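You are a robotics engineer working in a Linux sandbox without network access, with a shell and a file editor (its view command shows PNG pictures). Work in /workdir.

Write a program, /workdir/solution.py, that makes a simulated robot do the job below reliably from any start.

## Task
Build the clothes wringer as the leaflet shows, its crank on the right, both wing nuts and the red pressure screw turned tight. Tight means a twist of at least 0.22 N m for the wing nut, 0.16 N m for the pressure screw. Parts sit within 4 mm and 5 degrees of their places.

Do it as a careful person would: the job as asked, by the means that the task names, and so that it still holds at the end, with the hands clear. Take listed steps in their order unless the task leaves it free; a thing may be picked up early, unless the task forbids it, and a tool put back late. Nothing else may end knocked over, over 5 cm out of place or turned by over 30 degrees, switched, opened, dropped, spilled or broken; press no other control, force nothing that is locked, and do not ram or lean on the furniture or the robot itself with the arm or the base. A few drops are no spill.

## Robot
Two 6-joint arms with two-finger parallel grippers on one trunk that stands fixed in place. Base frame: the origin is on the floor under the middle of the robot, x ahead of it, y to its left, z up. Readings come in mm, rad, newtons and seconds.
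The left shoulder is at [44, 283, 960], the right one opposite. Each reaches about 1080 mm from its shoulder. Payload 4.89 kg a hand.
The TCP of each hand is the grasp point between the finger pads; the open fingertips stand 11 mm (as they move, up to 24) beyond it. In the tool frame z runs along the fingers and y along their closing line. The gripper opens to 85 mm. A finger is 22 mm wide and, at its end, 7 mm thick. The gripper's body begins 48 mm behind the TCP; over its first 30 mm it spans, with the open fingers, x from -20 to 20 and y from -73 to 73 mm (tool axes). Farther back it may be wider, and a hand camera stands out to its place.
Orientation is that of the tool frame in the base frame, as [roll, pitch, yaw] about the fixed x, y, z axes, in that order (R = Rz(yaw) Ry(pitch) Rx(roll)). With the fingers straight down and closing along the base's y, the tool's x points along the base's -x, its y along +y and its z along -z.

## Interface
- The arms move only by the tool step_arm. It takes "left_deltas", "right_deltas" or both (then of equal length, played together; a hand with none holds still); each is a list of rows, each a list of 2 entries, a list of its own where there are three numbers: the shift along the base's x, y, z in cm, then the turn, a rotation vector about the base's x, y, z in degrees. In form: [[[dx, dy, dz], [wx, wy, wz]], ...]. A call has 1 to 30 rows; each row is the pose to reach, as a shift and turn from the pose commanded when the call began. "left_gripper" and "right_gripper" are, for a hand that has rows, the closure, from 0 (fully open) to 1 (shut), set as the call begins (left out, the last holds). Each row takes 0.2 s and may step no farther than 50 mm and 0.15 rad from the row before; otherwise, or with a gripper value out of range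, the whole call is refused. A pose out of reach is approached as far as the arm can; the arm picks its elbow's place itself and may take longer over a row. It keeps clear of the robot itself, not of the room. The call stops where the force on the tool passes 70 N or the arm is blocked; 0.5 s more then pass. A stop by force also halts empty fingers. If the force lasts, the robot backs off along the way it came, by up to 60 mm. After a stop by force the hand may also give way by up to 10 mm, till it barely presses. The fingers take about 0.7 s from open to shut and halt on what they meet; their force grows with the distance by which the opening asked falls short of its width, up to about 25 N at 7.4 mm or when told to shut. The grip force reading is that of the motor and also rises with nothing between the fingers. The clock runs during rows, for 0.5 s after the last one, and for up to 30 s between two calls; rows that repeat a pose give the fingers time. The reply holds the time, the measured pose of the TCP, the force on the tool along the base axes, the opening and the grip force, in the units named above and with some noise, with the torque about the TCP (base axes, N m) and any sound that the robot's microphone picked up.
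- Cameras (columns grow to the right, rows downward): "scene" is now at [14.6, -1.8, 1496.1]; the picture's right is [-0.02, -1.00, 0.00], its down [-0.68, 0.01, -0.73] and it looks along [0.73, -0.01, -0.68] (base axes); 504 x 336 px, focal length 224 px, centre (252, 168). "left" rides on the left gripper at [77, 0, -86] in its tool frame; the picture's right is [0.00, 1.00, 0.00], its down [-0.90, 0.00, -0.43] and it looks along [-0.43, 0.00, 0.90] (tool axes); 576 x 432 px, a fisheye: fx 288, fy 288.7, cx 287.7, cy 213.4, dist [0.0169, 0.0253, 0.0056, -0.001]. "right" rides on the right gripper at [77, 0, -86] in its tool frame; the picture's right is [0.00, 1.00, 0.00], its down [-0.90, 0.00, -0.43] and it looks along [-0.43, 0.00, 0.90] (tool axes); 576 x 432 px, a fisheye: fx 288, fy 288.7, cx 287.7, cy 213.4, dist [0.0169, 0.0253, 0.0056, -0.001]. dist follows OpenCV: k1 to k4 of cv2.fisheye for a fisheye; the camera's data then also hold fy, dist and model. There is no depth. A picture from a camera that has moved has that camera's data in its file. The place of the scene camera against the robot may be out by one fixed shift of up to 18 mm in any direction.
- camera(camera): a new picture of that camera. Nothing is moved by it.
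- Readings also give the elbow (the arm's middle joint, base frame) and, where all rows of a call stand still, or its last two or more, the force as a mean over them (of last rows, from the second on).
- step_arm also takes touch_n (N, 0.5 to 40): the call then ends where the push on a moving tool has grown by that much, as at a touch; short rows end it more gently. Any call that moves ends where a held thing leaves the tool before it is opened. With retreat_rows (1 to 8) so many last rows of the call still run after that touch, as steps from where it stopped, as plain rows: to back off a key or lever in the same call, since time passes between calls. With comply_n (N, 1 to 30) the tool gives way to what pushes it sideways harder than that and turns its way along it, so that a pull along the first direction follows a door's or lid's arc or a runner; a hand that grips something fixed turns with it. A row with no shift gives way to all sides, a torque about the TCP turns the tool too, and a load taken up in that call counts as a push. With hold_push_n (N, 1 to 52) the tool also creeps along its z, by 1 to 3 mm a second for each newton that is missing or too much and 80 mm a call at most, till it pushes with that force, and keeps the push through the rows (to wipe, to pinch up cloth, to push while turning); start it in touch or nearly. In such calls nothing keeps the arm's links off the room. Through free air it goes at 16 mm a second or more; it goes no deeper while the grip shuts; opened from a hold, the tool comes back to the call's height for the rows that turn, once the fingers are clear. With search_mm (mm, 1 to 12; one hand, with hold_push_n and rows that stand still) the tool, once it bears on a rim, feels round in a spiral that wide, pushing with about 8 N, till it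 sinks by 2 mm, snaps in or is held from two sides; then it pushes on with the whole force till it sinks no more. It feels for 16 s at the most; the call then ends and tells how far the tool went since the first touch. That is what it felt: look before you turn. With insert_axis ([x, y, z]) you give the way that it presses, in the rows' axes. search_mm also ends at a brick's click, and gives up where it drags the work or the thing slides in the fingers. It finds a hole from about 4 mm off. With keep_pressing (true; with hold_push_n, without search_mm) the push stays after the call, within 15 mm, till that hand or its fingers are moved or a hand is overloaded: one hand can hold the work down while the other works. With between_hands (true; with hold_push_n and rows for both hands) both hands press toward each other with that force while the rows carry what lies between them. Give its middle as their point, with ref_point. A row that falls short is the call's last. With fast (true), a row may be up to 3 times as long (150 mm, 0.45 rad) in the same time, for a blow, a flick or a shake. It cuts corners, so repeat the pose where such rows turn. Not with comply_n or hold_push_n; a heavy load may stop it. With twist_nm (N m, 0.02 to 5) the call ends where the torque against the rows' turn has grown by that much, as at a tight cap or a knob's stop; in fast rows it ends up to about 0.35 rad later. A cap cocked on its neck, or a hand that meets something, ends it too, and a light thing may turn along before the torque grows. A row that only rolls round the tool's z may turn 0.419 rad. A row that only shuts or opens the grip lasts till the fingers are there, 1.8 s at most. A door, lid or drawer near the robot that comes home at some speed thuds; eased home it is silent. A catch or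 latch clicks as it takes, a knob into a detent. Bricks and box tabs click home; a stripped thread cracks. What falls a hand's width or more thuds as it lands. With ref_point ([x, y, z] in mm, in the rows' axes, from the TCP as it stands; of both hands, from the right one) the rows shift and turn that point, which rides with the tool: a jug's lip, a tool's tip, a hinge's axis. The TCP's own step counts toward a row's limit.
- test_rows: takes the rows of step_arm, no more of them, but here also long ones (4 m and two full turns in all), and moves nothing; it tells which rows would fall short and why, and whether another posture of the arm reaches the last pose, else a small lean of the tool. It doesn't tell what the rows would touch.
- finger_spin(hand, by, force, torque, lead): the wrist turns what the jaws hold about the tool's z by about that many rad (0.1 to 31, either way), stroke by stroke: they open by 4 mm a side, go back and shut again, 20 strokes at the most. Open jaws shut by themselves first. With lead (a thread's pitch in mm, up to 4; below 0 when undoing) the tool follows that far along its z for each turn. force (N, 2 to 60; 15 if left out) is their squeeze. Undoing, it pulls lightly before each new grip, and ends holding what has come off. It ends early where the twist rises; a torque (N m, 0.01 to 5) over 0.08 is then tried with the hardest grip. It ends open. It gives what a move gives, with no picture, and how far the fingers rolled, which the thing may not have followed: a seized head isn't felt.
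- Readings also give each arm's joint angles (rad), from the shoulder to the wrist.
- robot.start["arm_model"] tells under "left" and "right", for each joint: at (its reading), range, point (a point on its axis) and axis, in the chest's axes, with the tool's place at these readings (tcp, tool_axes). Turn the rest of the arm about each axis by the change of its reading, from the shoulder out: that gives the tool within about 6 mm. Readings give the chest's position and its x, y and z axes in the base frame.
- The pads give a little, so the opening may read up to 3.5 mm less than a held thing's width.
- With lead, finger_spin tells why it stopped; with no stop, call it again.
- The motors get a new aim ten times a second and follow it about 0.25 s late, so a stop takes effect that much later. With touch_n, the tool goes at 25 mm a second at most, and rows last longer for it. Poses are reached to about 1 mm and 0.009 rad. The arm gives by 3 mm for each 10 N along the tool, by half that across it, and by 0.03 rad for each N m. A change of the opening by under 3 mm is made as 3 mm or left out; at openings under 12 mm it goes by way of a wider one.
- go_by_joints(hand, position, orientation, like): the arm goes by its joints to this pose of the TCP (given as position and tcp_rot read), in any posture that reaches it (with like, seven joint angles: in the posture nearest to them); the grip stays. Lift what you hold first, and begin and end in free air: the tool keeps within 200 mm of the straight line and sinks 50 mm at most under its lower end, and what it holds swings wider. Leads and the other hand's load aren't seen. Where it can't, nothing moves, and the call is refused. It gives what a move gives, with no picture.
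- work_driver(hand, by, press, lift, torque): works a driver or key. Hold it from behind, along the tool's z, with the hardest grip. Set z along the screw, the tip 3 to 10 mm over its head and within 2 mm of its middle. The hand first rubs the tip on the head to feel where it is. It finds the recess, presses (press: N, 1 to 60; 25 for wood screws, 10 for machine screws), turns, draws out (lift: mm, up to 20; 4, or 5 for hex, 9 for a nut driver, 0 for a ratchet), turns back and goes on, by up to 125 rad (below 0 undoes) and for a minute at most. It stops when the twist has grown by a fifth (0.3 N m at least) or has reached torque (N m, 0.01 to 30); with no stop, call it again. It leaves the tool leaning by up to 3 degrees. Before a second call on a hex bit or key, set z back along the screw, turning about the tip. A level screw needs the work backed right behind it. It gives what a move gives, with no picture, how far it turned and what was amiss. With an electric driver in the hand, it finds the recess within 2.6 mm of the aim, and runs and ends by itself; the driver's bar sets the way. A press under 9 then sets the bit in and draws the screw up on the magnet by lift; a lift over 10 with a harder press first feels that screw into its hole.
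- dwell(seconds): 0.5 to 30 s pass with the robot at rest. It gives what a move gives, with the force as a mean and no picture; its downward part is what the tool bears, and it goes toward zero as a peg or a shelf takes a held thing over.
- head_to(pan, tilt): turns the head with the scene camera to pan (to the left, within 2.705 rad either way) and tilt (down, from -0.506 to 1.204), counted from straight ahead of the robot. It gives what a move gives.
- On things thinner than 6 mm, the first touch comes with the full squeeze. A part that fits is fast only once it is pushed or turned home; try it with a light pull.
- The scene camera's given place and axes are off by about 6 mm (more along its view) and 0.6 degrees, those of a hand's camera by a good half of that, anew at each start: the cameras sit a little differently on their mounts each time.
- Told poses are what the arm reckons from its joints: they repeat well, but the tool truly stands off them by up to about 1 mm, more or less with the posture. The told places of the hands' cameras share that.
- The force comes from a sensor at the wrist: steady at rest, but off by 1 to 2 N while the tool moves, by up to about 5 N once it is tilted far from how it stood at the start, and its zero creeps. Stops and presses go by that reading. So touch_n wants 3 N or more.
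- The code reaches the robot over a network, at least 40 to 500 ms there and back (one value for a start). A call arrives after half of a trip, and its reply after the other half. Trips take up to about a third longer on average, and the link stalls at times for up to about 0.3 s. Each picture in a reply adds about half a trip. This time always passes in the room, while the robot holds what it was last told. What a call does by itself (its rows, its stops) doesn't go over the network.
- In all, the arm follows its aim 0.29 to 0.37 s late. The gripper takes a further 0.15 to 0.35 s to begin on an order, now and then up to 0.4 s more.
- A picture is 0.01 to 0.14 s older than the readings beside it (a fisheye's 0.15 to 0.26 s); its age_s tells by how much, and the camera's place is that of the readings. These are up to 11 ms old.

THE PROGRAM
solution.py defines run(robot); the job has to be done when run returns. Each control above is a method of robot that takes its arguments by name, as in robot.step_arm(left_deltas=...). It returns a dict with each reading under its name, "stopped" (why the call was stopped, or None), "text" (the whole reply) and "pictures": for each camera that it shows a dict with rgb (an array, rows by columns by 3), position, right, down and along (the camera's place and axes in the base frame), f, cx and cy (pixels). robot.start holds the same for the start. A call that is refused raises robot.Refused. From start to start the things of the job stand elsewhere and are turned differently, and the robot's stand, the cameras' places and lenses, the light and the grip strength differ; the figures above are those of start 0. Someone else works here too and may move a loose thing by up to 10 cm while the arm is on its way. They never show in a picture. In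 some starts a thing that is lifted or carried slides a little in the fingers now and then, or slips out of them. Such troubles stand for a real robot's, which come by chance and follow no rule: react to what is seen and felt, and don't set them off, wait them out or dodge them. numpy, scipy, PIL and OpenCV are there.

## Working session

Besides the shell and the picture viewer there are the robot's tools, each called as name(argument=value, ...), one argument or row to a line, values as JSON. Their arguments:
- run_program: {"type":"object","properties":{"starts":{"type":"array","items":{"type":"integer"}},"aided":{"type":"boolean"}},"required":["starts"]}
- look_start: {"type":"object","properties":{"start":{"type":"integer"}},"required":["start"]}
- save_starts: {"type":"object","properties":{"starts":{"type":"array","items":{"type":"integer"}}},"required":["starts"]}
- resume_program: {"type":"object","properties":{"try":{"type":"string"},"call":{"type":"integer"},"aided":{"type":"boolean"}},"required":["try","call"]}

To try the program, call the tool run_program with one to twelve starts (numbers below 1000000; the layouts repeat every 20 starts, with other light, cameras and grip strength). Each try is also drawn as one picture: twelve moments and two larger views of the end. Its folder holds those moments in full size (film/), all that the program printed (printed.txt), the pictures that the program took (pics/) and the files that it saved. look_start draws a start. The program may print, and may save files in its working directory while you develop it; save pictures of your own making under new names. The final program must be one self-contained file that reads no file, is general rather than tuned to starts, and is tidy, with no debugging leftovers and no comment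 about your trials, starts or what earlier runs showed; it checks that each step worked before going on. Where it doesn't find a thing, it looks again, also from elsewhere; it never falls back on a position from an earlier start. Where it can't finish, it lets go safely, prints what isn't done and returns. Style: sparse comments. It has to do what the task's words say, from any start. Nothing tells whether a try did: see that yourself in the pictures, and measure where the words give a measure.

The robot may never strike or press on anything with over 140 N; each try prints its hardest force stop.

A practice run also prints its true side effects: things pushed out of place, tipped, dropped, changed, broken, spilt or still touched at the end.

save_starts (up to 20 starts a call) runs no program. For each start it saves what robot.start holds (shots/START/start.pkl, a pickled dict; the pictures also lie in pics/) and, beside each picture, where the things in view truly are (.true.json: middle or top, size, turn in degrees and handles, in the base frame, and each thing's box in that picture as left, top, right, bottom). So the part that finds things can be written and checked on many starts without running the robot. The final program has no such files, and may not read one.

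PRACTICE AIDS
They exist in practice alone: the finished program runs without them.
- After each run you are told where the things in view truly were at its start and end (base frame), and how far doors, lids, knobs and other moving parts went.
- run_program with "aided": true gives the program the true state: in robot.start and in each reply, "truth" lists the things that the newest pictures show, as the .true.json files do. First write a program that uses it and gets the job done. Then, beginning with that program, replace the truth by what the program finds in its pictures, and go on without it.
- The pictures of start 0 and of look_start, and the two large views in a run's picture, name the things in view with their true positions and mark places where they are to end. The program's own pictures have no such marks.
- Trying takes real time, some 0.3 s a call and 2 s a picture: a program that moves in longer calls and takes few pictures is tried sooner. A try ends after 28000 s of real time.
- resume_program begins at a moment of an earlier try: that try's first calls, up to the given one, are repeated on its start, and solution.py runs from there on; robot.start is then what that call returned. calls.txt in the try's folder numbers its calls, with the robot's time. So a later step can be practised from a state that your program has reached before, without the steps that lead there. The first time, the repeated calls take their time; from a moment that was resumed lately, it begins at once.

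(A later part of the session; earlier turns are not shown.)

```bash
cd /workdir && cat src/e_kinds.py src/g_plan.py
```

```text
# ---------------------------------------------------------------- the kinds of parts

Grasp = namedtuple("Grasp", "T width cost")
Thread = namedtuple("Thread", "core span level pitch tight travel")
UPRIGHT = [np.eye(4)]
EITHER_WAY = [np.eye(4), rz(180)]
ANY_SIDE = [np.eye(4), rx(180), rx(90), ry(90)]
RUBBER = Shape([rod(0, [(-78, 19), (78, 19)])], 50)
HANDLE = Shape([box((-25, 25), (-6, 6), (39.5, 51.5)), rod(2, [(35, 9), (53, 9)])], 50)


class Kind:
    """rests: the attitudes in which it lies. twins: poses in its own axes that leave it looking the same.
    holds: the ways to pinch it. stances: the poses about its seat in which it may be let go, with their costs.
    way: the offsets from the seat by which it comes in, the nearest first. base: the part that holds its seat.
    painted: the piece that has the colour. trim: other pieces, with their colours."""

    def __init__(self, name, shape, colour, rests=UPRIGHT, seats=(), twins=EITHER_WAY, painted=None, holds=(),
                 stances=((np.eye(4), 0),), way=(), thread=None, base=None, trim=()):
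        self.name, self.shape, self.colour, self.rests, self.seats, self.twins = name, shape, colour, rests, seats, twins
        self.painted, self.holds, self.way, self.thread = painted or shape, holds, np.array(way, float), thread
        self.stances = [(T @ twin, cost) for T, cost in stances for twin in twins]
        self.long, self.base, self.trim = bool(shape.half.max() > 50), base, trim
        self.axle = EX * (painted is RUBBER) + EZ * bool(thread)

    @cached_property
    def grasps(self):
        grasps = []
        for hold in self.holds:
            some = list(pinches(*hold))
            hands = carried([grasp.T for grasp in some], hand_spheres(round(some[0].width) + 5))
            grasps += itertools.compress(some, clearance(hands, [(self.shape, np.eye(4))], 2) > 1.2)
        return grasps


def pinches(closing, width, spots, depths, asides=(0,), cost=0.0):
    """Grasps from all round the closing axis. spots: x, y, z and cost; depths: how far the fingertips pass them."""
    z = unit(np.cross(closing, EY if closing[0] else EX))
    for lean, flip in itertools.product(range(0, 360, 15), (0, 180)):
        R = turn(closing, lean) @ pose(R=np.c_[np.cross(closing, z), closing, z]) @ rz(flip)
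        for spot, depth, aside in itertools.product(spots, depths, asides):
            yield Grasp(shift(*spot[:3]) @ R @ shift(aside, 0, depth - fingertip(width)), width,
                        cost + spot[3] + (max(depths) - depth) / 8 + abs(aside) / 12 + 0.5 * abs(np.sin(np.radians(2 * lean))))


def snatches(shape, T):
    """Rough grasps from above, on whatever of a lying part comes between the pads."""
    points = place(T, shape.points)
    for yaw, lean, aside, height in itertools.product(range(0, 360, 15), (0, -25, 25), range(-16, 17, 4), (1.5, 4, 7, 11)):
        middle = place(shift(*points.mean(0)) @ rz(yaw), (aside, 0, 0))
        tips = shift(*middle[:2], points[:, 2].min() + height + abs(lean) / 10) @ rz(yaw) @ ry(lean) @ DOWN
        between = place(inv(tips), points)
        between = between[(np.abs(between[:, 0]) < 10.5) & (between[:, 2] < -1)]
        if len(between) < 20:
            continue
        low, high = between[:, 1].min(), between[:, 1].max()
        a, b = (between[np.abs(between[:, 1] - y) < 0.8][:, ::2] for y in (low, high))
        skew = np.linalg.norm(np.max([a.min(0) - b.max(0), b.min(0) - a.max(0), [0, 0]], 0)) / (high - low + 0.1)
        bite = min(np.minimum(11 - np.abs(side[:, 0]), -side[:, 1]).max() for side in (a, b))
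        if 3 < high - low < 62 and skew < 0.25 and bite > 1.5:
            tool = tips @ shift(0, (low + high) / 2, -fingertip(high - low))
            yield Grasp(inv(T) @ tool, high - low, 8 * skew + 6 / bite + abs(lean) / 50)


def spread_along(y, z, reach, balance=0):
    return [(x, y, z, abs(x - balance) / 30) for x in np.linspace(-reach, reach, 7)]


def rocked(half_width, rolls, rises):
    return [(shift(z=rise + half_width * abs(np.sin(np.radians(roll)))) @ rx(roll), (roll / 12) ** 2 + rise / 4)
            for roll in rolls for rise in rises]


def bearing_holds(z):
    spot, depths, asides = [(0, 0, z, 0)], (-5, -2, 1, 4, 8), (-7, 0, 7)
    return [(EX, 25.2, spot, depths, asides), (EY, 25.7, spot, depths[2:], asides, 1), (EZ, 2 * z, spot, depths[2:], asides, 1)]


def rises(*heights):
    return np.outer(heights, EZ)


ANY_YAW = [(rz(yaw), 0) for yaw in range(0, 180, 15)]
STAND = Kind("frame", FRAME, None)
PAN = Kind("drip pan", pan_shape(), "slate", [np.eye(4), rx(180)], [shift(z=20) @ rz(90)],
           holds=[(EY, 57.5, spread_along(0, 14.5, 66), (4.5, 6.5, 9))], stances=rocked(26.5, (0, -8, 8, -15, 15), (0, 3)),
           way=[(0, 0, 14), (-90, 0, 105)])
WOOD = Kind("wooden bearing", bearing_shape(0, 11.8, 17.9, 22, 5.45, 9.9), "walnut", ANY_SIDE,
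            [shift(0, s * POST_Y, SLOT_FLOOR) @ rz(90) for s in (1, -1)], holds=bearing_holds(11), way=rises(113, 155))
CRANK = Kind("crank roller", roller_shape(True), "white", [rx(-90), rx(90)], [shift(z=86) @ rz(-90)], UPRIGHT, RUBBER,
             [(rx(roll)[:3, 1], 38, spread_along(0, 0, 60, 25)[1:], (5, 12)) for roll in range(0, 180, 20)],
             [(rx(roll), (roll / 40) ** 2) for roll in range(-90, 91, 10)], rises(101, 160),
             trim=[(Shape([CRANK_ARM], 50), "red")])
ROLLER = Kind("plain roller", roller_shape(False), "white", seats=[shift(z=124) @ rz(90)], painted=RUBBER,
              holds=[(EY, 38, spread_along(0, 0, 60), (5, 12))], stances=[(rx(roll), 0) for roll in range(0, 360, 15)],
              way=rises(63, 122))
BRASS = Kind("brass bearing", bearing_shape(28, 10.2, 3.9, 0, 6, 9.4), "brass", ANY_SIDE,
             [shift(0, s * POST_Y, 118) @ rz(90) for s in (1, -1)], holds=bearing_holds(14), way=rises(65, 107))
SPRING = Kind("leaf spring", spring_shape(), "navy", [np.eye(4), rx(90), rx(180)], [shift(z=146) @ rz(90)],
              holds=[(EY, 14.8, [(0, 0, 19.7, 0)], (5, 10)), (EZ, 7.5, [(0, 0, 19.7, 0)], (4, 9)),
                     (EY, 13.4, [(s * x, 0, z, x / 25) for x, z in ((30, 18), (48, 15), (66, 10)) for s in (1, -1)], (4, 8))],
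              stances=rocked(12, (0, -10, 10, -20, 20), (0,)), way=rises(37, 98))
BAR = Kind("top bar", bar_shape(), "pale", [np.eye(4), rx(90), rx(180)], [shift(z=POST_TOP) @ rz(90)],
           holds=[(EY, 48, spread_along(0, 10, 84), (3, 7, 11)), (EZ, 20, spread_along(0, 10, 75), (-12, -8, -2))],
           way=rises(38, 72))
NUT = Kind("wing nut", nut_shape(), "steel", [rx(115), np.eye(4), rx(90), rx(160)],
           [shift(-s * STUD_X, s * POST_Y, STUD_TOP - 6) for s in (1, -1)],
           holds=[(EX, 38, [(0, 0, 13, 0)], (2.5, 3.3, 4.2, 7), (-7.5, -6, 0, 6, 7.5), 1), (EY, 4, [(0, 0, 16, 0)], (3, 5, 14), (-6, 0, 6))],
           stances=ANY_YAW, way=rises(10, 35), thread=Thread(15, 38, -4, 1.0, 0.22, 5.5))
SCREW = Kind("pressure screw", screw_shape(), "red", [rx(90), np.eye(4)], [shift(z=POST_TOP + 1)], painted=HANDLE,
             holds=[(EX, 50, [(0, 0, 45.5, 0)], (3, 5, 8), (-6, 0, 6), 1), (EY, 18, [(0, 0, 45, 0)], (5, 9))],
             stances=ANY_YAW, way=rises(23, 50), thread=Thread(18, 50, 29, 1.5, 0.16, 6), base=BAR)
FEED = Kind("feed board", feed_shape(), "pale", [np.eye(4), rx(90), rx(-165)], [shift(-46.3, 0, 94) @ rz(-90)], UPRIGHT,
            holds=[(EY, 45.4, spread_along(-0.3, 4.4, 84), (2.5, 5, 8)), (EY, 10.5, spread_along(-17.7, 15, 93), (2, 4.5), (0,), 0.5),
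                   (unit((0, 10.5, 20.4)), 23, spread_along(-17.7, 10.2, 75), (5, 9), (0,), 0.5)],
            way=[(0, 0, 22), (-40, 0, 40)])
LEAFLET = [PAN, WOOD, CRANK, ROLLER, BRASS, SPRING, BAR, NUT, SCREW, FEED]


# ---------------------------------------------------------------- choosing grasps

Plan = namedtuple("Plan", "cost first then")


def strung(T, offsets, step=14):
    """Poses from T along a run of offsets."""
    knots = np.vstack([np.zeros(3), offsets])
    points = [np.linspace(a, b, int(np.linalg.norm(b - a) / step) + 1, endpoint=False) for a, b in zip(knots, knots[1:])]
    return np.array([shift(*p) @ T for p in np.vstack(points + [knots[-1]])])


def cramped(room):
    return max(0, 5 - room) ** 2 / 8 if room > 0.9 else np.inf


class Stop:
    """An arm with a part in its fingers at the pose at. The part comes or goes by the offsets in way, the open hand
    by those in back. bound is what it costs at the least."""

    def __init__(self, arm, grasp, shape, at, way, obstacles, bound, q, taking):
        self.arm, self.grasp, self.shape, self.at, self.way, self.obstacles = arm, grasp, shape, at, way, obstacles
        self.bound, self.q, self.taking, self.opening, self.back = bound, q, taking, None, None
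        self.own = [(shape, at)]

    @property
    def tool(self):
        return self.at @ self.grasp.T

    def room(self, qs, width, more=()):
        if qs is None:
            return -np.inf
        return clearance(self.arm.linkage.spheres(qs, hand_spheres(round(width))), self.obstacles + list(more), 5).min()

    @cached_property
    def cost(self):
        width, along, best = self.grasp.width, self.arm.linkage.along, np.inf
        if self.room(self.q, width + 2) < 0.9:
            return best
        qs = along(strung(self.tool, self.way))
        loaded = self.room(qs, width)
        if loaded < 0.9:
            return best
        straight = -45 * self.tool[:3, 2]
        for back in ([self.way[-1][2] * EZ], [straight, straight + 30 * EZ]):
            out = along(strung(self.tool, back))
            for gap in (8, 5, 3) if out is not None else ():
                extra = (8 - gap) ** 2 / (16 if self.taking else 80)
                if extra < best:
                    room = min(loaded, self.room(out, width + 2 * gap), self.room(out, width + 2 * gap, self.own) + 1)
                    if extra + cramped(room) < best:
                        best, self.opening, self.back = extra + cramped(room), width + 2 * gap, back
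        return self.bound + best + strain(qs).max() - strain(self.q)


def cheapest(stops, limit=np.inf):
    best = None
    for stop in stops:
        if stop.bound >= limit:
            break
        if stop.cost < limit:
            best, limit = stop, stop.cost
    return best


class Planner:
    """Finds how a part gets to its seat: in one go, from hand to hand, or by way of the board."""

    def __init__(self, cell, part):
        self.cell, self.part, self.kind, self.obstacles = cell, part, part.kind, cell.obstacles(part)
        self.holder = next((arm for arm in cell.arms if arm.load is part), None)
        self.grasps = {arm: list(part.kind.grasps) for arm in cell.arms}
        self.ends, self.wedged = {}, None
        if self.holder:
            held = Grasp(inv(self.holder.grip), self.holder.width, 0)
            if clearance(carried(held.T, hand_spheres(round(held.width) + 10)), [(part.shape, np.eye(4))])[0] < 0:
                self.wedged = held
            stop = Stop(self.holder, held, part.shape, part.T, None, [], 0, self.holder.q, True)
            self.grasps[self.holder].append(held)
            stop.cost, self.starts = 0, {(self.holder, id(held)): [stop]}
        else:
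            rolls = range(0, 360, 15) if self.kind is ROLLER else [0]
            self.starts = self.stops([(part.T @ rx(roll), 0) for roll in rolls], self.lift(), True)

    def lift(self):
        x, y, z = place(inv(self.cell.frame), self.part.middle)
        return rises(max(55, 240 - z) if abs(x) < 40 and abs(y) < 140 else 55)

    def stops(self, poses, way, taking):
        """The stops within reach for the part at these poses, by arm and grasp, the cheapest first."""
        stops = {}
        for arm, grasps in self.grasps.items():
            tools = np.array([T for T, _ in poses])[:, None] @ np.array([grasp.T for grasp in grasps])
            qs = arm.linkage.joints(tools)
            bounds = np.array([[cost] for _, cost in poses]) + strain(qs) + 0 * arm.linkage.joints(shift(*way[-1]) @ tools)[..., 0]
            bounds[tools[..., 2, 2] > 0.3] = np.nan
            for miss in self.part.misses:
                near = np.linalg.norm(tools[..., :3, 3] - miss[:3, 3], axis=-1) < 15
                bounds += 1.5 * near * (tools[..., :3, 2] @ miss[:3, 2] > 0.97) * (np.abs(tools[..., :3, 1] @ miss[:3, 1]) > 0.9)
            obstacles = self.obstacles + [arm.other.parked]
            for i, k in zip(*np.unravel_index(np.argsort(bounds, None)[:np.isfinite(bounds).sum()], bounds.shape)):
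                stop = Stop(arm, grasps[k], self.kind.shape, poses[i][0], way, obstacles, bounds[i, k], qs[i, k], taking)
                if grasps[k] is self.wedged:
                    stop.own, stop.bound = [], stop.bound + 3
                stops.setdefault((arm, id(grasps[k])), []).append(stop)
        return stops

    @staticmethod
    def direct(starts, ends, limit=9.0):
        bound = lambda key: starts[key][0].grasp.cost + starts[key][0].bound + ends[key][0].bound
        best = None
        for key in sorted(starts.keys() & ends.keys(), key=bound):
            own = starts[key][0].grasp.cost
            if bound(key) >= limit:
                break
            first = cheapest(starts[key], limit - own - ends[key][0].bound)
            then = first and cheapest(ends[key], limit - own - first.cost)
            if then:
                cost = own + first.cost + then.cost + 0.15 * np.abs(first.q - then.q).max()
                if cost < limit:
                    best, limit = Plan(cost, first, then), cost - 0.2
        return best

    def by_handover(self, limit):
        """The plan's second entry is the pair of stops in the air."""
        core = np.array([(0, 0, 5, 16), (0, 0, -50, 30), (0, 0, -105, 42), (0, 0, -170, 45), (0, 0, -240, 50), (82, 0, -97, 22)])
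        best, tries = None, 0
        for giver in self.cell.arms:
            groups = [[stops for (arm, _), stops in table.items() if arm is who]
                      for table, who in ((self.starts, giver), (self.ends, giver.other))]
            groups = [sorted(group, key=lambda stops: stops[0].grasp.cost + stops[0].bound)[:700] for group in groups]
            if not all(groups):
                continue
            a, b = (carried([stops[0].grasp.T for stops in group], core) for group in groups)
            gaps = reduce(np.minimum, (cdist(a[:, i, :3], b[:, j, :3]) - core[i, 3] - core[j, 3] for i, j in np.ndindex(6, 6)))
            bounds = np.add.outer(*([stops[0].grasp.cost + stops[0].bound for stops in group] for group in groups))
            bounds += np.where(gaps > 8, np.maximum(30 - gaps, 0) / 20, np.inf)
            chosen = lru_cache(None)(lambda side, k: cheapest(groups[side][k], 6))
            for i, j in zip(*np.unravel_index(np.argsort(bounds, None), bounds.shape)):
                if bounds[i, j] >= limit or tries > 400:
                    break
                first, last = chosen(0, i), chosen(0, i) and chosen(1, j)
                if last:
                    cost = bounds[i, j] + first.cost - groups[0][i][0].bound + last.cost - groups[1][j][0].bound
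                    tries += cost < limit
                    meeting = cost < limit and self.meeting(first, last, limit - cost)
                    if meeting:
                        best, limit = Plan(cost + meeting[0], first, meeting[1:]), cost + meeting[0] - 0.5
        return best

    @cached_property
    def air(self):
        return np.array([self.cell.board @ shift(x, y, z) @ rz(yaw) @ rx(roll) @ shift(*-self.kind.painted.middle)
                         for x, y, z in box([-160], (-90, 0, 90), (110, 170, 250))
                         for yaw in range(0, 360, 30) for roll in range(0, 360, 30)])

    def meeting(self, first, last, limit):
        """Where in the air the part can pass from the first stop's grasp to the last one's."""
        pair = first, last
        qs = [stop.arm.linkage.joints(self.air @ stop.grasp.T, -0.1) for stop in pair]
        costs = (sum(strain(q) + 0.1 * np.abs(q - stop.q).max(1) for q, stop in zip(qs, pair))
                 + (self.air[:, 2, 3] - self.air[:, 2, 3].min()) / 200)
        for k in np.argsort(costs)[:12]:
            if not costs[k] < limit:
                break
            at, stops, sweeps = self.air[k], [], []
            for stop, q in zip(pair, qs):
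                stops.append(Stop(stop.arm, stop.grasp, stop.shape, at, None, [], 0, q[k], True))
                stops[-1].opening, stops[-1].back = stop.grasp.width + 16, [-60 * stops[-1].tool[:3, 2]]
                out = stop.arm.linkage.along(strung(stops[-1].tool, stops[-1].back, 35))
                if out is not None:
                    sweeps.append(stop.arm.linkage.spheres(out, hand_spheres(round(stops[-1].opening))))
            solid = self.obstacles + [(LAYER, self.cell.board)]
            if (len(sweeps) == 2 and clearance(carried(at, first.shape.spheres), solid, 20)[0] >= 20
                    and all(clearance(sweep, solid).min() >= 15 and clearance(sweep, [(first.shape, at)], 2).min() > 1.5
                            and clearance(sweep, [(Cloud(other[0]), np.eye(4))], 7).min() >= 7
                            for sweep, other in zip(sweeps, sweeps[::-1]))):
                return costs[k], *stops
        return None

    def clearings(self, rests):
        """Poses on free places of the board for these attitudes and all headings, the handiest places first."""
        board, step = self.cell.board, 6
        xs, ys = np.arange(-240, 121, step), np.arange(-402, 403, step)
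        grid = box(xs, ys, [5])
        spots, solid = place(board, grid), [(FIXTURES, board)] + self.cell.bodies(self.part)
        inland = np.min([grid[:, 0] - BOARD_FRONT, 105 - grid[:, 0], 390 - np.abs(grid[:, 1])], 0)
        room = np.minimum(clearance(np.c_[spots, np.zeros(len(spots))][:, None], solid, 45), 10 + 2 * inland)
        for rest, rank, yaw in itertools.product(rests, range(3), range(0, 360, 30)):
            R = rz(heading(board) + yaw) @ pose(R=rest[:3, :3])
            outline = place(rz(yaw) @ pose(R=rest[:3, :3]), self.kind.shape.points - self.kind.painted.middle)
            cells = np.round(outline[:, :2] / step).astype(int)
            reach = np.abs(cells).max()
            kernel = np.zeros((2 * reach + 1,) * 2, np.uint8)
            kernel[tuple((cells + reach).T)] = 1
            free = cv2.erode(np.float32(room).reshape(len(xs), -1), kernel).ravel()
            costs = np.where(free > 10, -free / 12 + np.abs(spots[:, 1]) / 200 + spots[:, 0] / 150, np.inf)
            for _ in range(rank):
                costs[np.linalg.norm(spots - spots[costs.argmin()], axis=1) < 70] = np.inf
            if costs.min() < np.inf:
                yield resting(self.kind, R, spots[costs.argmin()], board)

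    def by_board(self, limit):
        """The plan's second entry is the stop that puts the part down."""
        best, count = None, 0
        rests = sorted(self.kind.rests[:1 if self.kind.long or self.kind is SCREW else 4], key=lambda rest: slope(rest[2, :3]))
        rests = [rest @ twin for rest in rests for twin in (self.kind.twins if slope(rest[2, :3]) > 1 else UPRIGHT)]
        for at in self.clearings(rests):
            stops = self.stops([(at, 0)], rises(55), True)
            first = self.direct(self.starts, stops, limit)
            onward = first and self.direct(stops, self.ends, limit - first.cost)
            cost = first.cost + (onward.cost if onward else 9 + slope(at[:3, 2]) / 45) if first else np.inf
            if cost < limit:
                best, limit = Plan(cost, first.first, first.then), cost - 0.3
            count += best is not None
            if count > 14 and limit < 9:
                break
        return best

    def aside(self):
        """Only takes the part to a free place, in the attitude that it has and if need be with a rough grasp."""
        if self.holder:
            self.grasps = {self.holder: self.grasps[self.holder][-1:]}
        else:
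            self.grasps = dict.fromkeys(self.cell.arms, self.kind.grasps + list(snatches(self.kind.shape, self.part.T)))
            self.starts = self.stops([(self.part.T, 0)], self.lift(), True)
        best = None
        for at in self.clearings([rz(-heading(self.part.T)) @ self.part.T]):
            stops = self.stops([(shift(z=z) @ at, z / 8) for z in (0, 4, 9, 18)], rises(55), False)
            best = self.direct(self.starts, stops, best.cost - 0.3 if best else 16) or best
        return best

    def plan(self, seat, regrip=False):
        """Returns the name of the best way and its plan."""
        stances = [(self.cell.frame @ seat @ T, cost) for T, cost in self.kind.stances]
        self.ends = self.stops(stances, self.kind.way @ self.cell.frame[:3, :3].T, False)
        how, best = "seat", None if regrip else self.direct(self.starts, self.ends)
        ways = [("hand", self.by_handover)] * self.kind.long + [("board", self.by_board)]
        for name, way in ways:
            limit = best.cost - 3 if best else 16
            better = limit > 2 and way(limit)
            if better:
                how, best = name, better
            if best:
                return how, best
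        return "aside", self.aside()
```

```bash
cd /workdir && cat src/h_hands.py
```

```text
# ---------------------------------------------------------------- finding, carrying and seating parts

# The spaces to look at, as ranges in the frame's axes for the left hand, with distance, lean and opening.
BOARD_LOOKS = [(((-200, 60), (170, 380), [0]), 320, 10, OPEN), (((-250, -80), (-40, 200), [0]), 280, 15, OPEN),
               (((-200, 66), (0, 330), (0, 100)), 360, 45, OPEN)]
FRAME_LOOKS = [(((-66, 66), (0, 128), (0, 200)), 300, 55, 50), (((-66, 66), (-60, 128), (0, 180)), 330, 25, 20)]
WIDE_LOOKS = [(((-250, 100), (330, 560), [0]), 320, 25, OPEN), (((-280, -66), (-100, 150), [0]), 240, 40, OPEN)]
SEARCH_ORDER = [(CRANK, ROLLER), (PAN,), (SPRING,), (BAR, FEED), (SCREW,), (BRASS,), (WOOD,), (NUT,)]


def misfit(kind, T, seat):
    """How far a part is from a seat, in mm and degrees."""
    offset = place(T, kind.painted.middle) - place(seat, kind.painted.middle)
    if kind.thread:
        return np.linalg.norm(offset - np.clip(offset[2], -10, 0) * EZ), slope(T[:3, 2], seat[:3, 2])
    if kind.painted is RUBBER:
        return np.linalg.norm(offset), min(slope(T[:3, 0], (seat @ twin)[:3, 0]) for twin in kind.twins)
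    return np.linalg.norm(offset), min(apart(T, seat @ twin)[1] for twin in kind.twins)


def sits(kind, T, seat):
    mm, degrees = misfit(kind, T, seat)
    return mm < 3.8 and degrees < 8


class Fitter(Cell):
    def holder(self):
        return next((arm for arm in self.arms if arm.load), None)

    def nearest(self, point):
        return self.arms[int(place(inv(self.board), point)[1] < 0)]

    def hiders(self, *without):
        return self.bodies(*without) + [(FIXTURES, self.board)]

    def move_frame(self, T):
        for part in self.parts:
            if part.seated:
                part.T = T @ inv(self.frame) @ part.T
        self.frame = T

    def sweep(self, looks):
        views = []
        for arm in self.arms:
            self.park(arm.other)
            own = []
            for ranges, distance, lean, width in [] if arm.load else looks:
                points = place(self.board, box(*ranges) * (1, arm.side, 1))
                own += filter(None, [self.look(arm, points, distance, lean, own[-2:], width=width)])
            views += own
        return views

    def survey(self):
        for x, yaw in ((620, 30), (520, 0), (680, 50)):
            views = []
            for arm in self.arms:
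                self.travel(arm, shift(x, arm.side * 230, 1090) @ rz(-arm.side * yaw) @ ry(-20) @ DOWN)
                views.append(self.view(arm))
            frame = find_frame(views)
            if frame.support > 0.35:
                break
        else:
            raise Setback("the frame is nowhere to be seen")
        self.frame = self.board = frame.T
        views += self.sweep(BOARD_LOOKS[:2] + FRAME_LOOKS[:1] + BOARD_LOOKS[2:] + FRAME_LOOKS[1:])
        frame, mounts = calibrate(self.frame, views)
        for arm in self.arms:
            arm.mount = arm.mount @ mounts[arm.name]
        self.frame, self.board = frame.T, frame.T @ shift(z=-1.2)
        self.parts = [Part(kind) for kind in LEAFLET for _ in kind.seats]
        self.take_stock(views)

    def take_stock(self, views, wanted=None, empty=()):
        """Finds all loose parts. Of the wanted kind, the likeliest find is kept however doubtful it is."""
        loose = [part for part in self.parts if not part.seated and all(arm.load is not part for arm in self.arms)]
        for part in loose:
            part.T = None
        for kinds in SEARCH_ORDER:
            parts = [part for part in loose if part.kind in kinds]
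            found = identify([part.kind for part in parts], views, self.board, self.bodies(), wanted, empty) if parts else []
            best = max((score for part, (score, _) in zip(parts, found) if part.kind is wanted), default=None)
            for part, (score, T) in zip(parts, found):
                part.T = T if score > 0.5 or score == best else None
            note("stock", kinds[0].name, [score for score, _ in found], [fmt(place(inv(self.board), T[:3, 3])) for _, T in found]) if min([1] + [score for score, _ in found]) < 0.7 or wanted in kinds else None

    def close_look(self, part):
        """Fixes the pose of a lying part from nearby; returns whether it is there."""
        kind, spot = part.kind, place(part.T, part.kind.painted.middle)
        arm = self.nearest(spot)
        self.park(arm.other)
        points, others, self.close_ups = place(part.T, part.shape.points[::12]), self.hiders(part), []
        views = self.close_ups
        for k, lean in enumerate((20, 45, 55, 35)):
            views += filter(None, [self.look(arm, points, 250 if kind.long else 165, lean, views, others)])
            if k > 0 and views:
                found = polish(kind, part.T, views, self.board, others)
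                for thorough in (False, True):
                    if found[0] < 0.9 or not thorough:
                        found = better(found, examine(kind, spot, heading(part.T), views, self.board, others, thorough), 0.02 + 0.06 * thorough)
                score, T = found
                note("close", kind.name, score, apart(T, part.T), place(inv(self.board), T[:3, 3]), slope(T[:3, 2]))
                if score > (0.9 if k < 3 else 0.6):
                    part.T = shift(z=np.clip(sunken(kind, T, self.board), 0, 4)) @ T
                    return True
                if score < 0.4:
                    break
        return False

    def anchor(self, part):
        """The shape that holds a part's seat, its pose in the frame's axes, and all the other bodies."""
        for base in self.parts:
            if base.kind is part.kind.base:
                return base.shape, base.seat, self.bodies(part, base)
        return FRAME, np.eye(4), self.bodies(part)[1:]

    def landmark(self, part, points):
        """The part's anchor as a body to be fitted mainly by its edges near these points."""
        shape, at, _ = self.anchor(part)
        away = cdist(place(self.frame @ at, shape.points), points).min(1)
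        return Body(shape, self.frame @ at, (1.5, 1.5, 1, 0.002, 0.002, 0.004), weights=0.02 + np.exp(-(away / 55) ** 2))

    def frame_seems_moved(self, part, views):
        shape, at, others = self.anchor(part)
        body = Body(shape, self.frame @ at, (3, 3, 1, 0.002, 0.002, 0.02))
        fit([body], [view.but(play=(0.7, 0.002)) for view in views], others + [(part.shape, part.T)], (4, 3, 2, 1.5))
        mm, degrees = apart(body.T, body.prior)
        note("frame", body.support, body.count, difference(body.T, body.prior))
        return body.count > 100 and (body.support < 0.38 or mm > 2.5 or degrees > 0.8)

    def refind_frame(self):
        """Returns how far its posts have moved."""
        views = self.sweep(FRAME_LOOKS)
        frames = [Body(FRAME, T, (5, 5, 1, 0.002, 0.002, 0.03)) for T in (self.frame, find_frame(views).T)]
        for frame in frames:
            fit([frame], [view.but(play=(0.4, 0.001)) for view in views], self.bodies()[1:], (8, 5, 3, 2, 1.5))
        frame = max(frames, key=lambda body: body.support)
        note("frame anew", frame.support, difference(frame.T, self.frame))
        if frame.support < 0.35:
            raise Setback("the frame is nowhere to be seen")
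        mm, degrees = apart(frame.T, self.frame)
        self.move_frame(frame.T)
        return mm + POST_Y * np.radians(degrees)

    def measure(self, arm, views, entry=None):
        """Finds how the part lies in the fingers. With the points of an entry, returns the frame's pose as this arm meets it there."""
        part = arm.load
        _, at, others = (None, np.eye(4), self.bodies(part)) if entry is None else self.anchor(part)
        pad = arm.T @ shift(z=fingertip(arm.width) - 8)

        def fitted(T):
            bodies = [Body(part.shape, T, (2, 0.5, 2, 0.03, 0.08, 0.03), pad)] + ([] if entry is None else [self.landmark(part, entry)])
            fit(bodies, [view.but(play=(0.15, 0.0005) if view.name == arm.name else (1, 0.002)) for view in views],
                others, (4, 3, 2, 1.5))
            return bodies

        bodies = fitted(part.T)
        if bodies[0].support < 0.6:
            across, tried = np.linspace(-10, 10, 11), []
            shifts = box(across, [0], across) @ pad[:3, :3].T
            for degrees in np.arange(-30, 31, 2.5 if part.kind.long else 6):
                T = pad @ ry(degrees) @ inv(pad) @ part.T
                scores = match(part.kind, T, views, None, others, shifts) - 0.004 * np.linalg.norm(shifts, axis=1) - abs(degrees) / 500
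                tried.append((scores.max(), shift(*shifts[scores.argmax()]) @ T))
            rivals = [fitted(T) for _, T in sorted(tried, key=lambda t: -t[0])[:2]]
            bodies = max([bodies] + rivals, key=lambda found: found[0].support + 0.04 * (found is bodies))
        body, frame = bodies[0], bodies[-1]
        note("measure", body.support, body.count, difference(inv(arm.T) @ body.T, arm.grip), body.doubt[:3],
             *([] if entry is None else [frame.support, frame.count, difference(frame.T, frame.prior)]), views=views, bodies=bodies)
        if body.support > 0.2:
            part.T, arm.grip = body.T, inv(arm.T) @ body.T
        return frame.T @ inv(at)

    def take(self, part, stop, rough=False):
        """Closes in on the part from the end of the stop's way back, and grips it."""
        arm, tool = stop.arm, part.T @ inv(stop.at) @ stop.tool
        arm.way_out = [shift(*offset) @ tool for offset in stop.back]
        part.misses.append(tool)
        self.line(arm, arm.way_out[0])
        if self.feel(arm, tool):
            if apart(arm.T, tool)[0] > 3:
                raise Setback("the fingers met something")
            self.line(arm, shift(z=1.5) @ arm.T)
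        else:
            self.settle(arm, tool)
        self.jaws(arm, 0)
        note("grip", arm.width, stop.grasp.width, arm.force)
        if arm.width < 1.5 or not (rough or -4 < arm.width - stop.grasp.width < 2.5):
            self.jaws(arm, stop.opening)
            raise Setback("the fingers missed the part")
        part.misses.pop()
        arm.load, arm.grip, arm.jams = part, inv(stop.grasp.T), 0

    def let_go(self, stop):
        arm = stop.arm
        arm.load, arm.way_out = None, [shift(*offset) @ arm.T for offset in stop.back]
        self.jaws(arm, stop.opening)
        self.withdraw(arm)

    def withdraw(self, arm):
        while arm.way_out:
            self.line(arm, arm.way_out.pop(0), 15)

    def pick(self, part, stop, rough=False):
        arm = stop.arm
        self.park(arm.other)
        self.travel(arm, shift(*stop.back[-1]) @ stop.tool, stop.opening)
        view, others = self.view(arm).but(play=(0.15, 0.0005)), self.hiders(part)
        alone = refine(part.kind, part.T, [view], others, (3, 2), (1.5, 1.5, 1.5, 0.03, 0.03, 0.03))
        note("pregrasp", alone.support, alone.count, difference(alone.T, part.T), views=[view], bodies=[alone])
        if alone.support < 0.2:
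            raise Setback("the part is no longer where it was")
        before = part.T
        part.T = refine(part.kind, part.T, [view] + [v.but(play=(0.7, 0.0015)) for v in self.close_ups], others, (3, 2, 1.5)).T
        stop.at = part.T @ inv(before) @ stop.at if part.kind is not ROLLER else shift(*(part.T - before)[:3, 3]) @ stop.at
        part.T = stop.at
        self.take(part, stop, rough)
        arm.way_out = [shift(*offset) @ arm.T for offset in stop.way]
        self.withdraw(arm)
        self.measure(arm, [self.view(arm)])

    def hand_over(self, give, take):
        part = give.arm.load
        self.park(take.arm)
        self.travel(give.arm, give.tool)
        self.travel(take.arm, shift(*take.back[-1]) @ take.tool, take.opening)
        self.measure(give.arm, [self.view(give.arm), self.view(take.arm)])
        self.take(part, take)
        take.arm.way_out = []
        self.let_go(give)
        self.measure(take.arm, [self.view(take.arm), self.view(give.arm)])
        self.park(give.arm)

    def put_down(self, stop):
        arm = stop.arm
        self.park(arm.other)
        arm.way_out = [shift(*stop.way[-1]) @ stop.tool]
        self.travel(arm, arm.way_out[0])
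        self.feel(arm, shift(z=-2.5) @ stop.tool, 3)
        self.let_go(stop)

    def lower(self, arm, depth):
        """Feels the tool down by this depth, giving way to what pushes it aside."""
        start, zero, stalls = arm.T[:3, 3], arm.force, 0
        for leg in range(16):
            before, push = arm.T[2, 3], (arm.force - zero)[:2]
            left = depth - start[2] + before
            if left < 2.2 or stalls > 1 or np.linalg.norm((arm.T[:3, 3] - start)[:2]) > 3.5:
                return
            aside = shift(*push / GIVE * (np.linalg.norm(push) > 1)) @ arm.T
            drops = np.linspace(0, left if left < 45 else 35, 4)
            stopped = self.follow(arm, [shift(z=-drop) @ aside for drop in (*drops, drops[-1], drops[-1])], touch_n=TOUCH + 2 * (leg > 0))
            stalls = stalls + 1 if stopped and before - arm.T[2, 3] < 0.4 else 0
            note("  leg", stopped, arm.T[:3, 3] - start + depth * EZ, arm.force - zero)

    def insert(self, stop, seat):
        """Lowers the held part into its seat, with the other hand's camera looking on."""
        arm, part, kind = stop.arm, stop.arm.load, stop.arm.load.kind
        frame, stance = self.frame, inv(self.frame) @ stop.at
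        entry = place(frame @ shift(*kind.way[0]) @ stance, part.shape.points[::12])
        swept = [arm.cloud([*strung(stop.tool, stop.way, 40), *strung(stop.tool, stop.back, 40)])]

        def slack():
            return pose(R=rotation(rotvec(stop.grasp.T @ arm.grip) * kind.axle))

        def tool_at(offset):
            return frame @ shift(*offset) @ stance @ slack() @ inv(arm.grip)

        def with_onlooker(views):
            hiders = self.bodies(part) + [(hand_shape(round(arm.width)), tool_at(kind.way[0]))]
            return views + [self.look(arm.other, entry, 260 if kind.long else 170, 65, views, hiders, swept) or self.view(arm.other)]

        def approach():
            self.park(arm.other)
            self.travel(arm, tool_at(kind.way[-1]))
            return with_onlooker([self.view(arm)])

        def has_room():
            tool = stop.at @ slack() @ inv(arm.grip)
            return stop.room(arm.linkage.along(strung(tool, stop.way), 0.03), arm.width) > -1

        views = approach()
        frame = self.measure(arm, views, entry)
        if self.frame_seems_moved(part, views):
            if self.refind_frame() > 2:
                return
            frame = self.measure(arm, approach(), entry)
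        if not has_room():
            note("no room")
            return
        arm.way_out, arm.jams = [tool_at(kind.way[-1])], arm.jams + 1
        self.line(arm, tool_at(kind.way[-1]))
        if self.feel(arm, tool_at(kind.way[0])):
            raise Setback("the part met something over its seat")
        arm.way_out = [tool_at(offset) for offset in kind.way]
        for attempt, aside in enumerate([(0, 0), (0, 0), (1, 0), (-1, 0), (0, 1), (0, -1)]):
            views = [self.view(arm), self.view(arm.other)]
            frame = self.measure(arm, with_onlooker(views) if attempt < 2 else views, entry)
            if not has_room():
                note("no room")
                return
            self.settle(arm, tool_at(kind.way[0] + (*aside, 0)))
            self.lower(arm, kind.way[0][2] + 1.5)
            height = (inv(frame) @ part.T - stance)[2, 3]
            note("descend", height)
            if height < 2:
                break
            self.line(arm, shift(z=kind.way[0][2] - height) @ arm.T, 15)
        else:
            raise Setback("the part does not go in")
        self.let_go(stop)
        self.confirm(part, seat, [self.view(arm), self.view(arm.other)])

    def confirm(self, part, seat, views):
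        """Checks in the pictures that a part sits in its seat."""
        kind, stance = part.kind, inv(self.frame) @ part.T
        guess = min((seat @ T for T, _ in kind.stances if kind.painted is not part.shape or kind is NUT or T[2, 3] == 0),
                    key=lambda T: apart(T, stance)[1] if kind is not CRANK else apart(T, seat)[1])
        body = Body(part.shape, self.frame @ guess, (3, 3, 3, 0.08, 0.08, 0.08))
        mark, (_, at, others) = self.landmark(part, place(body.T, part.shape.points[::12])), self.anchor(part)
        fit([body, mark], [view.but(play=(0.7, 0.002)) for view in views], others, (4, 3, 2, 1.5))
        part.T = mark.prior @ inv(mark.T) @ body.T
        note("confirm", body.support, body.count, misfit(kind, part.T, self.frame @ seat), difference(part.T, self.frame @ guess), views=views, bodies=[body, mark])
        if body.support > 0.25 and body.count > 15 and sits(kind, part.T, self.frame @ seat):
            part.seat = seat

    def find(self, kind, seat):
        """A loose part of this kind, the handiest for the seat, with its pose fixed."""
        parts, empty = [part for part in self.parts if part.kind is kind and not part.seated], []
        for search in range(6):
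            known = [part for part in parts if part.T is not None]
            if known:
                part = min(known, key=lambda p: np.linalg.norm(p.middle - place(self.frame, seat[:3, 3])))
                if self.close_look(part):
                    return part
                empty += [place(part.T, kind.painted.middle)] * (search > 0)
            if search == 2:
                part.T = self.frame @ seat
            else:
                self.take_stock(self.sweep(BOARD_LOOKS + WIDE_LOOKS * (search > 0)), kind, empty)
        raise Setback(f"the {kind.name} is nowhere to be seen")

    def step(self, kind, seat):
        """Brings a part one move nearer to the seat."""
        arm = self.holder()
        part = arm.load if arm else self.find(kind, seat)
        if not arm and sits(kind, part.T, self.frame @ seat):
            part.seat = seat
            return
        how, plan = Planner(self, part).plan(seat, regrip=bool(arm and arm.jams > 1))
        note("plan", kind.name, how, plan and (plan.cost, plan.first.arm.name, slope(plan.first.tool[:3, 2], -EZ)))
        if plan is None:
            if arm:
                arm.jams = 0
            raise Setback(f"there is no way to take the {kind.name}")
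        if not arm:
            self.pick(part, plan.first, how == "aside")
        if how == "aside" or (arm and how == "board"):
            self.put_down(plan.then)
        elif arm and how == "hand":
            self.hand_over(*plan.then)
        elif arm:
            self.insert(plan.then, seat)

    def recover(self):
        """Notices a part that has left the fingers, and takes the hands back from where a setback left them."""
        for arm in self.arms:
            if arm.load:
                self.jaws(arm, 0)
                if arm.width < 1.5:
                    note("lost", arm.load.kind.name, place(inv(self.frame), arm.load.middle))
                    arm.load.T, arm.load = None, None
            self.withdraw(arm)
```

```bash
cd /workdir && cat src/i_threads.py src/j_run.py dev/main.py build.py; cat tmp/ed.py
```

```text
# ---------------------------------------------------------------- turning nuts and the screw

NOTCH = 7.5


class Wrench:
    """A hand that turns a nut or the screw in clockwise strokes, between the headings top and end.
    The side forces tell it where to grip (centre) and what to turn about (axis)."""

    def __init__(self, cell, part):
        self.cell, self.name, self.thread, self.wide = cell, part.kind.name, part.kind.thread, part.kind.thread.span + 14
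        self.centre = self.axis = shift(*part.T[:2, 3], (cell.frame @ part.seat)[2, 3] + self.thread.level)
        cost, self.arm, self.hold, self.top, self.length = min(self.swings(cell.obstacles(part)), key=lambda swing: swing[0], default=[None] * 5)
        if cost is None:
            raise Setback(f"there is no way to turn the {self.name}")
        self.end, self.zero = self.top - self.length, np.zeros(4)
        self.guard = 0.12 + 0.13 * np.hypot(*self.hold[:2, 2])  # a leaning hand feels twist less clearly
        note("swing", cost, self.arm.name, slope(self.hold[:3, 2], -EZ), self.top, self.length)

    def swings(self, obstacles):
        """Yields the cost, arm, hold, top and length of each stroke of a half or a quarter turn that there is room for."""
        for arm, lean, flip in itertools.product(self.cell.arms, (0, 15, 30, 45, 60, 75), (0, 180)):
            beyond = 7 * np.sin(np.radians(lean)) - 5 * np.cos(np.radians(lean))
            hold = shift(beyond, 0, 6) @ ry(-lean) @ DOWN @ shift(-5, 0, 6 - fingertip(self.thread.core)) @ rz(flip)
            tools = np.array([self.centre @ rz(-NOTCH * k) @ hold for k in range(48)])
            qs = arm.linkage.joints(tools)
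            costs = strain(qs) + 0 * arm.linkage.joints(shift(z=45) @ tools)[:, 0]
            within = np.flatnonzero(np.isfinite(costs))
            if len(within):
                rooms = clearance(arm.linkage.spheres(qs[within], hand_spheres(self.wide)), obstacles + [arm.other.parked], 2)
                costs[within[rooms < 0.9]] = np.nan
            for length, first in itertools.product((24, 12), range(48)):
                run = (first + np.arange(length + 1)) % 48
                jump = np.abs(np.diff(qs[run], axis=0)).max()
                if np.isfinite(costs[run]).all() and jump < 0.4:
                    cost = costs[run].max() + 12 / length + jump + np.abs(qs[run, 5]).max() / 10 + lean / 150
                    yield cost, arm, hold, -NOTCH * first, NOTCH * length

    def tool_at(self, angle, rise=0):
        return shift(z=rise) @ self.centre @ rz(angle) @ self.hold

    @property
    def left(self):
        """The degrees that remain of the stroke."""
        return (heading(self.arm.T @ inv(self.hold)) - self.end + 60) % 360 - 60

    def load(self, readings=1):
        """The force on the tool and its torque about the axis, as a mean over some readings."""
        arm, loads = self.arm, []
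        for k in range(readings):
            self.cell.follow(arm, [arm.T] * (k > 0))
            loads.append([*arm.force, arm.torque[2] + np.cross(arm.T[:3, 3] - self.axis[:3, 3], arm.force)[2] / 1000])
        note("   loads", [round(l[3], 2) for l in loads]) if readings > 1 else None
        return np.mean(loads, 0)

    def grip(self):
        self.zero = self.load()
        self.cell.jaws(self.arm, 0)
        note("  shut", self.arm.width, (self.load() - self.zero)[:3], (self.load() - self.zero)[3])
        if not self.thread.core - 5 < self.arm.width < self.thread.span + 3:
            raise Setback("the fingers missed the wings")
        self.centre = shift(*0.6 * (self.load() - self.zero)[:2] / GIVE) @ self.centre

    def release(self):
        self.cell.jaws(self.arm, self.wide)

    def turn(self, degrees, **options):
        """Turns what the jaws hold, following the thread down and giving way to the present force."""
        arm, ease = self.arm, shift(*(self.load() - self.zero)[:3] / GIVE)
        poses = [ease @ self.axis @ shift(z=(self.thread.pitch + 1) * angle / 360) @ rz(angle) @ inv(self.axis) @ arm.T
                 for angle in np.linspace(0, -degrees, int(degrees / 6) + 2)[1:]]
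        stopped = self.cell.follow(arm, poses + poses[-1:] * 2, **options)
        note("  turn", stopped, self.left, (self.load() - self.zero)[:3], (self.load() - self.zero)[3], (arm.T - self.axis)[2, 3], self.axis[:2, 3])
        return stopped

    def run_on(self):
        """Turns to the end of the stroke; returns False where the thread gets stiff on the way."""
        while self.left > 4:
            degrees = self.left / np.ceil(self.left / 48)
            if self.turn(degrees, twist_nm=self.guard) or (self.load() - self.zero)[3] > self.guard - 0.02:
                return False
            if degrees > 25:
                error = np.linalg.solve(np.eye(2) - rz(-degrees)[:2, :2], (self.load() - self.zero)[:2] / GIVE)
                self.axis = shift(*np.clip(0.3 * error, -0.5, 0.5)) @ self.axis
        return True

    def probe(self, degrees):
        """Turns a little; returns the twist that this took, against the reading with open jaws."""
        self.turn(degrees)
        held = self.load(3)
        self.release()
        return (held - self.load(3))[3]

    def drive(self):
        """Turns till two probes in a row find the thread tight."""
        enough, twist, stiff = self.thread.tight + 0.09, 0, False
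        for _ in range(int(14 * 360 / self.length) + 30):
            if self.left < 4:
                back = [self.tool_at(angle) for angle in np.arange(self.end, self.top + 1, NOTCH)[1:]]
                self.cell.follow(self.arm, back + back[-1:] * 2)
            self.grip()
            stiff = stiff or not self.run_on()
            if stiff and self.left >= 4:
                before, twist = twist, self.probe(4 if twist > enough else 6)
                note("  probe", twist)
                if min(before, twist) > enough:
                    return
                stiff = twist > 0.09
            else:
                self.release()
        raise Setback(f"the {self.name} does not get tight")


class Builder(Fitter):
    def read_wings(self, part, views):
        """Finds a nut's or screw's heading and height on its thread; returns how far it has sunk."""
        seat = part.seat
        kind, others = part.kind, self.bodies(part)
        shifts, tried, found = rises(*np.arange(-16, 3, 1.0)), [], []
        for yaw in range(0, 180, 8):
            T = self.frame @ seat @ rz(yaw)
            scores = match(kind, T, views, None, others, shifts)
            tried.append((scores.max(), shift(*shifts[scores.argmax()]) @ T))
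        for _, T in sorted(tried, key=lambda t: -t[0])[:4]:
            body = Body(kind.shape, T, (1.5, 1.5, 2, 0.02, 0.02, 0.15))
            fit([body], [view.but(play=(0.4, 0.001)) for view in views], others, (3, 2, 1.5))
            found.append(body)
        body = max(found, key=lambda b: b.support)
        note("wings", body.support, body.count, difference(inv(self.frame) @ body.T, seat), views=views, bodies=[body])
        if body.support < 0.25 or not sits(kind, body.T, self.frame @ seat):
            part.seat = None
            raise Setback(f"the {kind.name} cannot be made out on its thread")
        part.T = body.T
        return (seat - inv(self.frame) @ body.T)[2, 3]

    def tighten(self, part):
        """Turns a nut or the screw home, and looks whether it has come down all the way."""
        wrench, points = Wrench(self, part), place(part.T, part.shape.points[::12])
        arm = wrench.arm
        self.park(arm.other)
        self.travel(arm, wrench.tool_at(wrench.top - wrench.length / 2, 45), wrench.wide)
        swept = [arm.cloud([wrench.tool_at(angle, rise) for angle in np.linspace(wrench.end, wrench.top, 7) for rise in (0, 45)])]
        views = [self.view(arm)]
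        views += filter(None, [self.look(arm.other, points, 170, 65, views, self.bodies(part), swept)])
        self.read_wings(part, views)
        wrench.centre = wrench.axis = shift(*part.T[:2, 3], wrench.centre[2, 3])
        angle = wrench.end + (heading(part.T) - wrench.end) % wrench.length
        self.travel(arm, wrench.tool_at(angle, 45))
        try:
            if self.feel(arm, wrench.tool_at(angle)):
                raise Setback("the fingers met something")
            wrench.drive()
        except Setback:
            wrench.release()
            raise
        finally:
            self.line(arm, shift(z=45) @ arm.T, 15)
            self.refind_frame()
        arm, views = self.nearest(points.mean(0)), []
        self.park(arm.other)
        for lean in (50, 65):
            views += filter(None, [self.look(arm, points, 170, lean, views, self.bodies(part))])
        if self.read_wings(part, views) < part.kind.thread.travel:
            raise Setback(f"the {part.kind.name} jams before it is home")

    def mount(self, kind, seat):
        setbacks = 0
        for _ in range(40):
            part = next((part for part in self.parts if part.seat is seat), None)
            try:
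                self.recover()
                if not part:
                    self.step(kind, seat)
                    continue
                if kind.thread:
                    self.tighten(part)
                return
            except Setback as trouble:
                note("setback", str(trouble))
                setbacks += 1
                if setbacks > 8:
                    break
        raise Setback(f"the {kind.name} could not be put in")

    def stand_back(self):
        """Puts down what a hand still holds, and takes both hands clear."""
        for _ in range(3):
            try:
                self.recover()
                for arm in self.arms:
                    if arm.load:
                        plan = Planner(self, arm.load).aside()
                        if plan is None:
                            raise Setback(f"there is no place for the {arm.load.kind.name}")
                        self.put_down(plan.then)
                for arm in self.arms:
                    self.park(arm)
                return
            except Setback as trouble:
                print(f"The hands are not clear yet: {trouble}.")


def run(robot):
    builder, steps = Builder(robot), [(kind, seat) for kind in LEAFLET for seat in kind.seats]
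    try:
        builder.survey()
        while steps:
            builder.mount(*steps[0])
            del steps[0]
        print("The wringer is built, with both wing nuts and the pressure screw tight.")
    except Setback as trouble:
        print(f"Stopped: {trouble}. Not done: {', '.join(kind.name for kind, _ in steps)}.")
    builder.stand_back()


import pickle,time,traceback,base64
STATE=None
STOP_AT=99
TRUTH={};NOW=[None];LOG=[];SHOTS=[];CALLS=[0,0.0]
def fmt(x):
    if isinstance(x,(float,np.floating)): return '%.2f'%x
    if isinstance(x,np.ndarray) and x.shape==(6,): x=x*[1,1,1,57.3,57.3,57.3]
    if isinstance(x,(np.ndarray,tuple,list)): return '('+' '.join('%.1f'%v if isinstance(v,(float,np.floating)) else str(v) for v in x)+')'
    return str(x)
SHAPES={id(k.shape):k.name for k in LEAFLET+[STAND]}
def note(*a,views=(),bodies=()):
    line='%d %.0fs '%tuple(CALLS)+' '.join(map(fmt,a))
    if views:
        line+=' #%d'%len(SHOTS)
        SHOTS.append(dict(views=[{k:(cv2.imencode('.jpg',x,[1,93])[1] if k=='rgb' else [(None,T) for _,T in x] if k=='blockers' else x) for k,x in vars(v).items() if k not in('tensor','flow','clear','colours')} for v in views],bodies=[(SHAPES[id(b.shape)],b.T) for b in bodies]))
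    if a[0] in('setback','stock','wings'): line+=' T'+' '.join('%d:(%.0f %.0f %.0f)/%s'%(k[0],*place(inv(NOW[1].board),k[1]),v) for n,d in TRUTH.items() if NOW[0] and NOW[0].split()[-1] in n and (NOW[0][:4] in n or 'bearing' not in n) for k,v in d.items())
    LOG.append(line)
    open('log.txt','w').write('\n'.join(LOG)+'\n')
def snapshot(job,k):
    return dict(k=k,call=CALLS[0],time=CALLS[1],frame=job.frame,board=job.board,mounts=[a.mount for a in job.arms],parts=[(p.kind.name,p.T,None if p.seat is None else [s is p.seat for s in p.kind.seats].index(True)+1) for p in job.parts])
class Counted:
    def __init__(s,robot): s.r=robot; s.start=robot.start; s.Refused=robot.Refused
    def __getattr__(s,name):
        def call(**k):
            CALLS[0]+=1; r=getattr(s.r,name)(**k); CALLS[1]=float(r.get('time',CALLS[1])); s.last=r
            if r.get('stopped') and 'as much as' not in r['stopped'] or 'sound' in r['text'].lower() or 'heard' in r['text'].lower(): note('  reply',name,r.get('stopped'),[l for l in r['text'].split('\n') if 'sound' in l.lower() or 'heard' in l.lower()])
            for t in r.get('truth') or []: TRUTH.setdefault(t['name'],{}); TRUTH[t['name']]={k:v for k,v in TRUTH[t['name']].items() if k[0]==CALLS[0]}; TRUTH[t['name']][CALLS[0],tuple(t['centre'])]=t.get('yaw')
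            return r
        return call
def run(robot):
    job=Builder(Counted(robot)); states=[]; steps=[(kind,seat) for kind in LEAFLET for seat in kind.seats]; k=0
    try:
        if STATE:
            S=min(pickle.loads(base64.b64decode(STATE)),key=lambda S:abs(S['time']-robot.start['time'])); job.S=S; KN={x.name:x for x in LEAFLET}; job.frame,job.board,k=S['frame'],S['board'],S['k']; CALLS[0]=S['call']
            for a,m in zip(job.arms,S['mounts']): a.mount=m
            for name,T,seated in S['parts']:
                p=Part(KN[name]); p.T=T; p.seat=min(p.kind.seats,key=lambda s:misfit(p.kind,T,job.frame@s)[0]) if seated else None; job.parts.append(p)
        else: job.survey()
        while True:
            states.append(snapshot(job,k))
            if k>=min(len(steps),STOP_AT): break
            note('=== step',k,steps[k][0].name); NOW[:]=steps[k][0].name,job; job.mount(*steps[k]); k+=1
        if 'experiment' in globals(): experiment(job)
    except Exception as e:
        note('FAILED',traceback.format_exc()[-700:] if not isinstance(e,Setback) else str(e)); print(LOG[-1][-300:])
    try: job.stand_back()
    except Exception: note('FAILED back',traceback.format_exc()[-500:])
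    print('reached step',k,'time',CALLS[1],'setbacks',sum('setback' in l for l in LOG))
    pickle.dump(states,open('states.pkl','wb')); pickle.dump(SHOTS,open('shots.pkl','wb'))
# usage: build.py [stop_at] [run:step ...] [experiment.py]  -> solution.py (development build)
import sys,glob,pickle,base64,os,re,numpy as np
src=''.join(open(f).read() for f in sorted(glob.glob('/workdir/src/*.py'))); open('/workdir/tmp/k.py','w').write(src+'\ndef note(*a,**k): pass\n')
m=open('/workdir/dev/main.py').read(); SS=[]
for a in sys.argv[1:]:
    if a.isdigit(): m=m.replace('STOP_AT=99','STOP_AT='+a)
    elif a.endswith('.py'): m+='\n'+open(a).read()
    else:
        r,k=a.split(':'); S=[s for s in pickle.load(open(f'/workdir/runs/{r}/states.pkl','rb')) if str(s['k'])==k][-1]
        calls=[l.split() for l in open(f'/workdir/runs/{r}/calls.txt') if l[0].isdigit() or l.strip()[:1].isdigit()]
        if 'time' in S: c=min(calls[::-1],key=lambda c:abs(float(c[1])-S['time']))
        else: c=[c for c in calls if int(c[0])==S['call']][0]; S['time']=float(c[1])
        S['run']=r; SS.append(S); print('resume',r,'call',c,S['call'])
if SS: m=m.replace('STATE=None','STATE=%r'%base64.b64encode(pickle.dumps(SS,4)))
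open('/workdir/solution.py','w').write(src+m)
def sub(f,a,b,n=1):
    f='/workdir/src/'+f if '/' not in f else f
    s=open(f).read(); assert s.count(a)>=1,(f,a); assert n!=1 or s.count(a)==1,(f,a,s.count(a)); open(f,'w').write(s.replace(a,b))
def between(f,a,b,new):
    f='/workdir/src/'+f if '/' not in f else f
    s=open(f).read(); i=s.index(a); j=s.index(b,i) if b else len(s); open(f,'w').write(s[:i]+new+s[j:])
```

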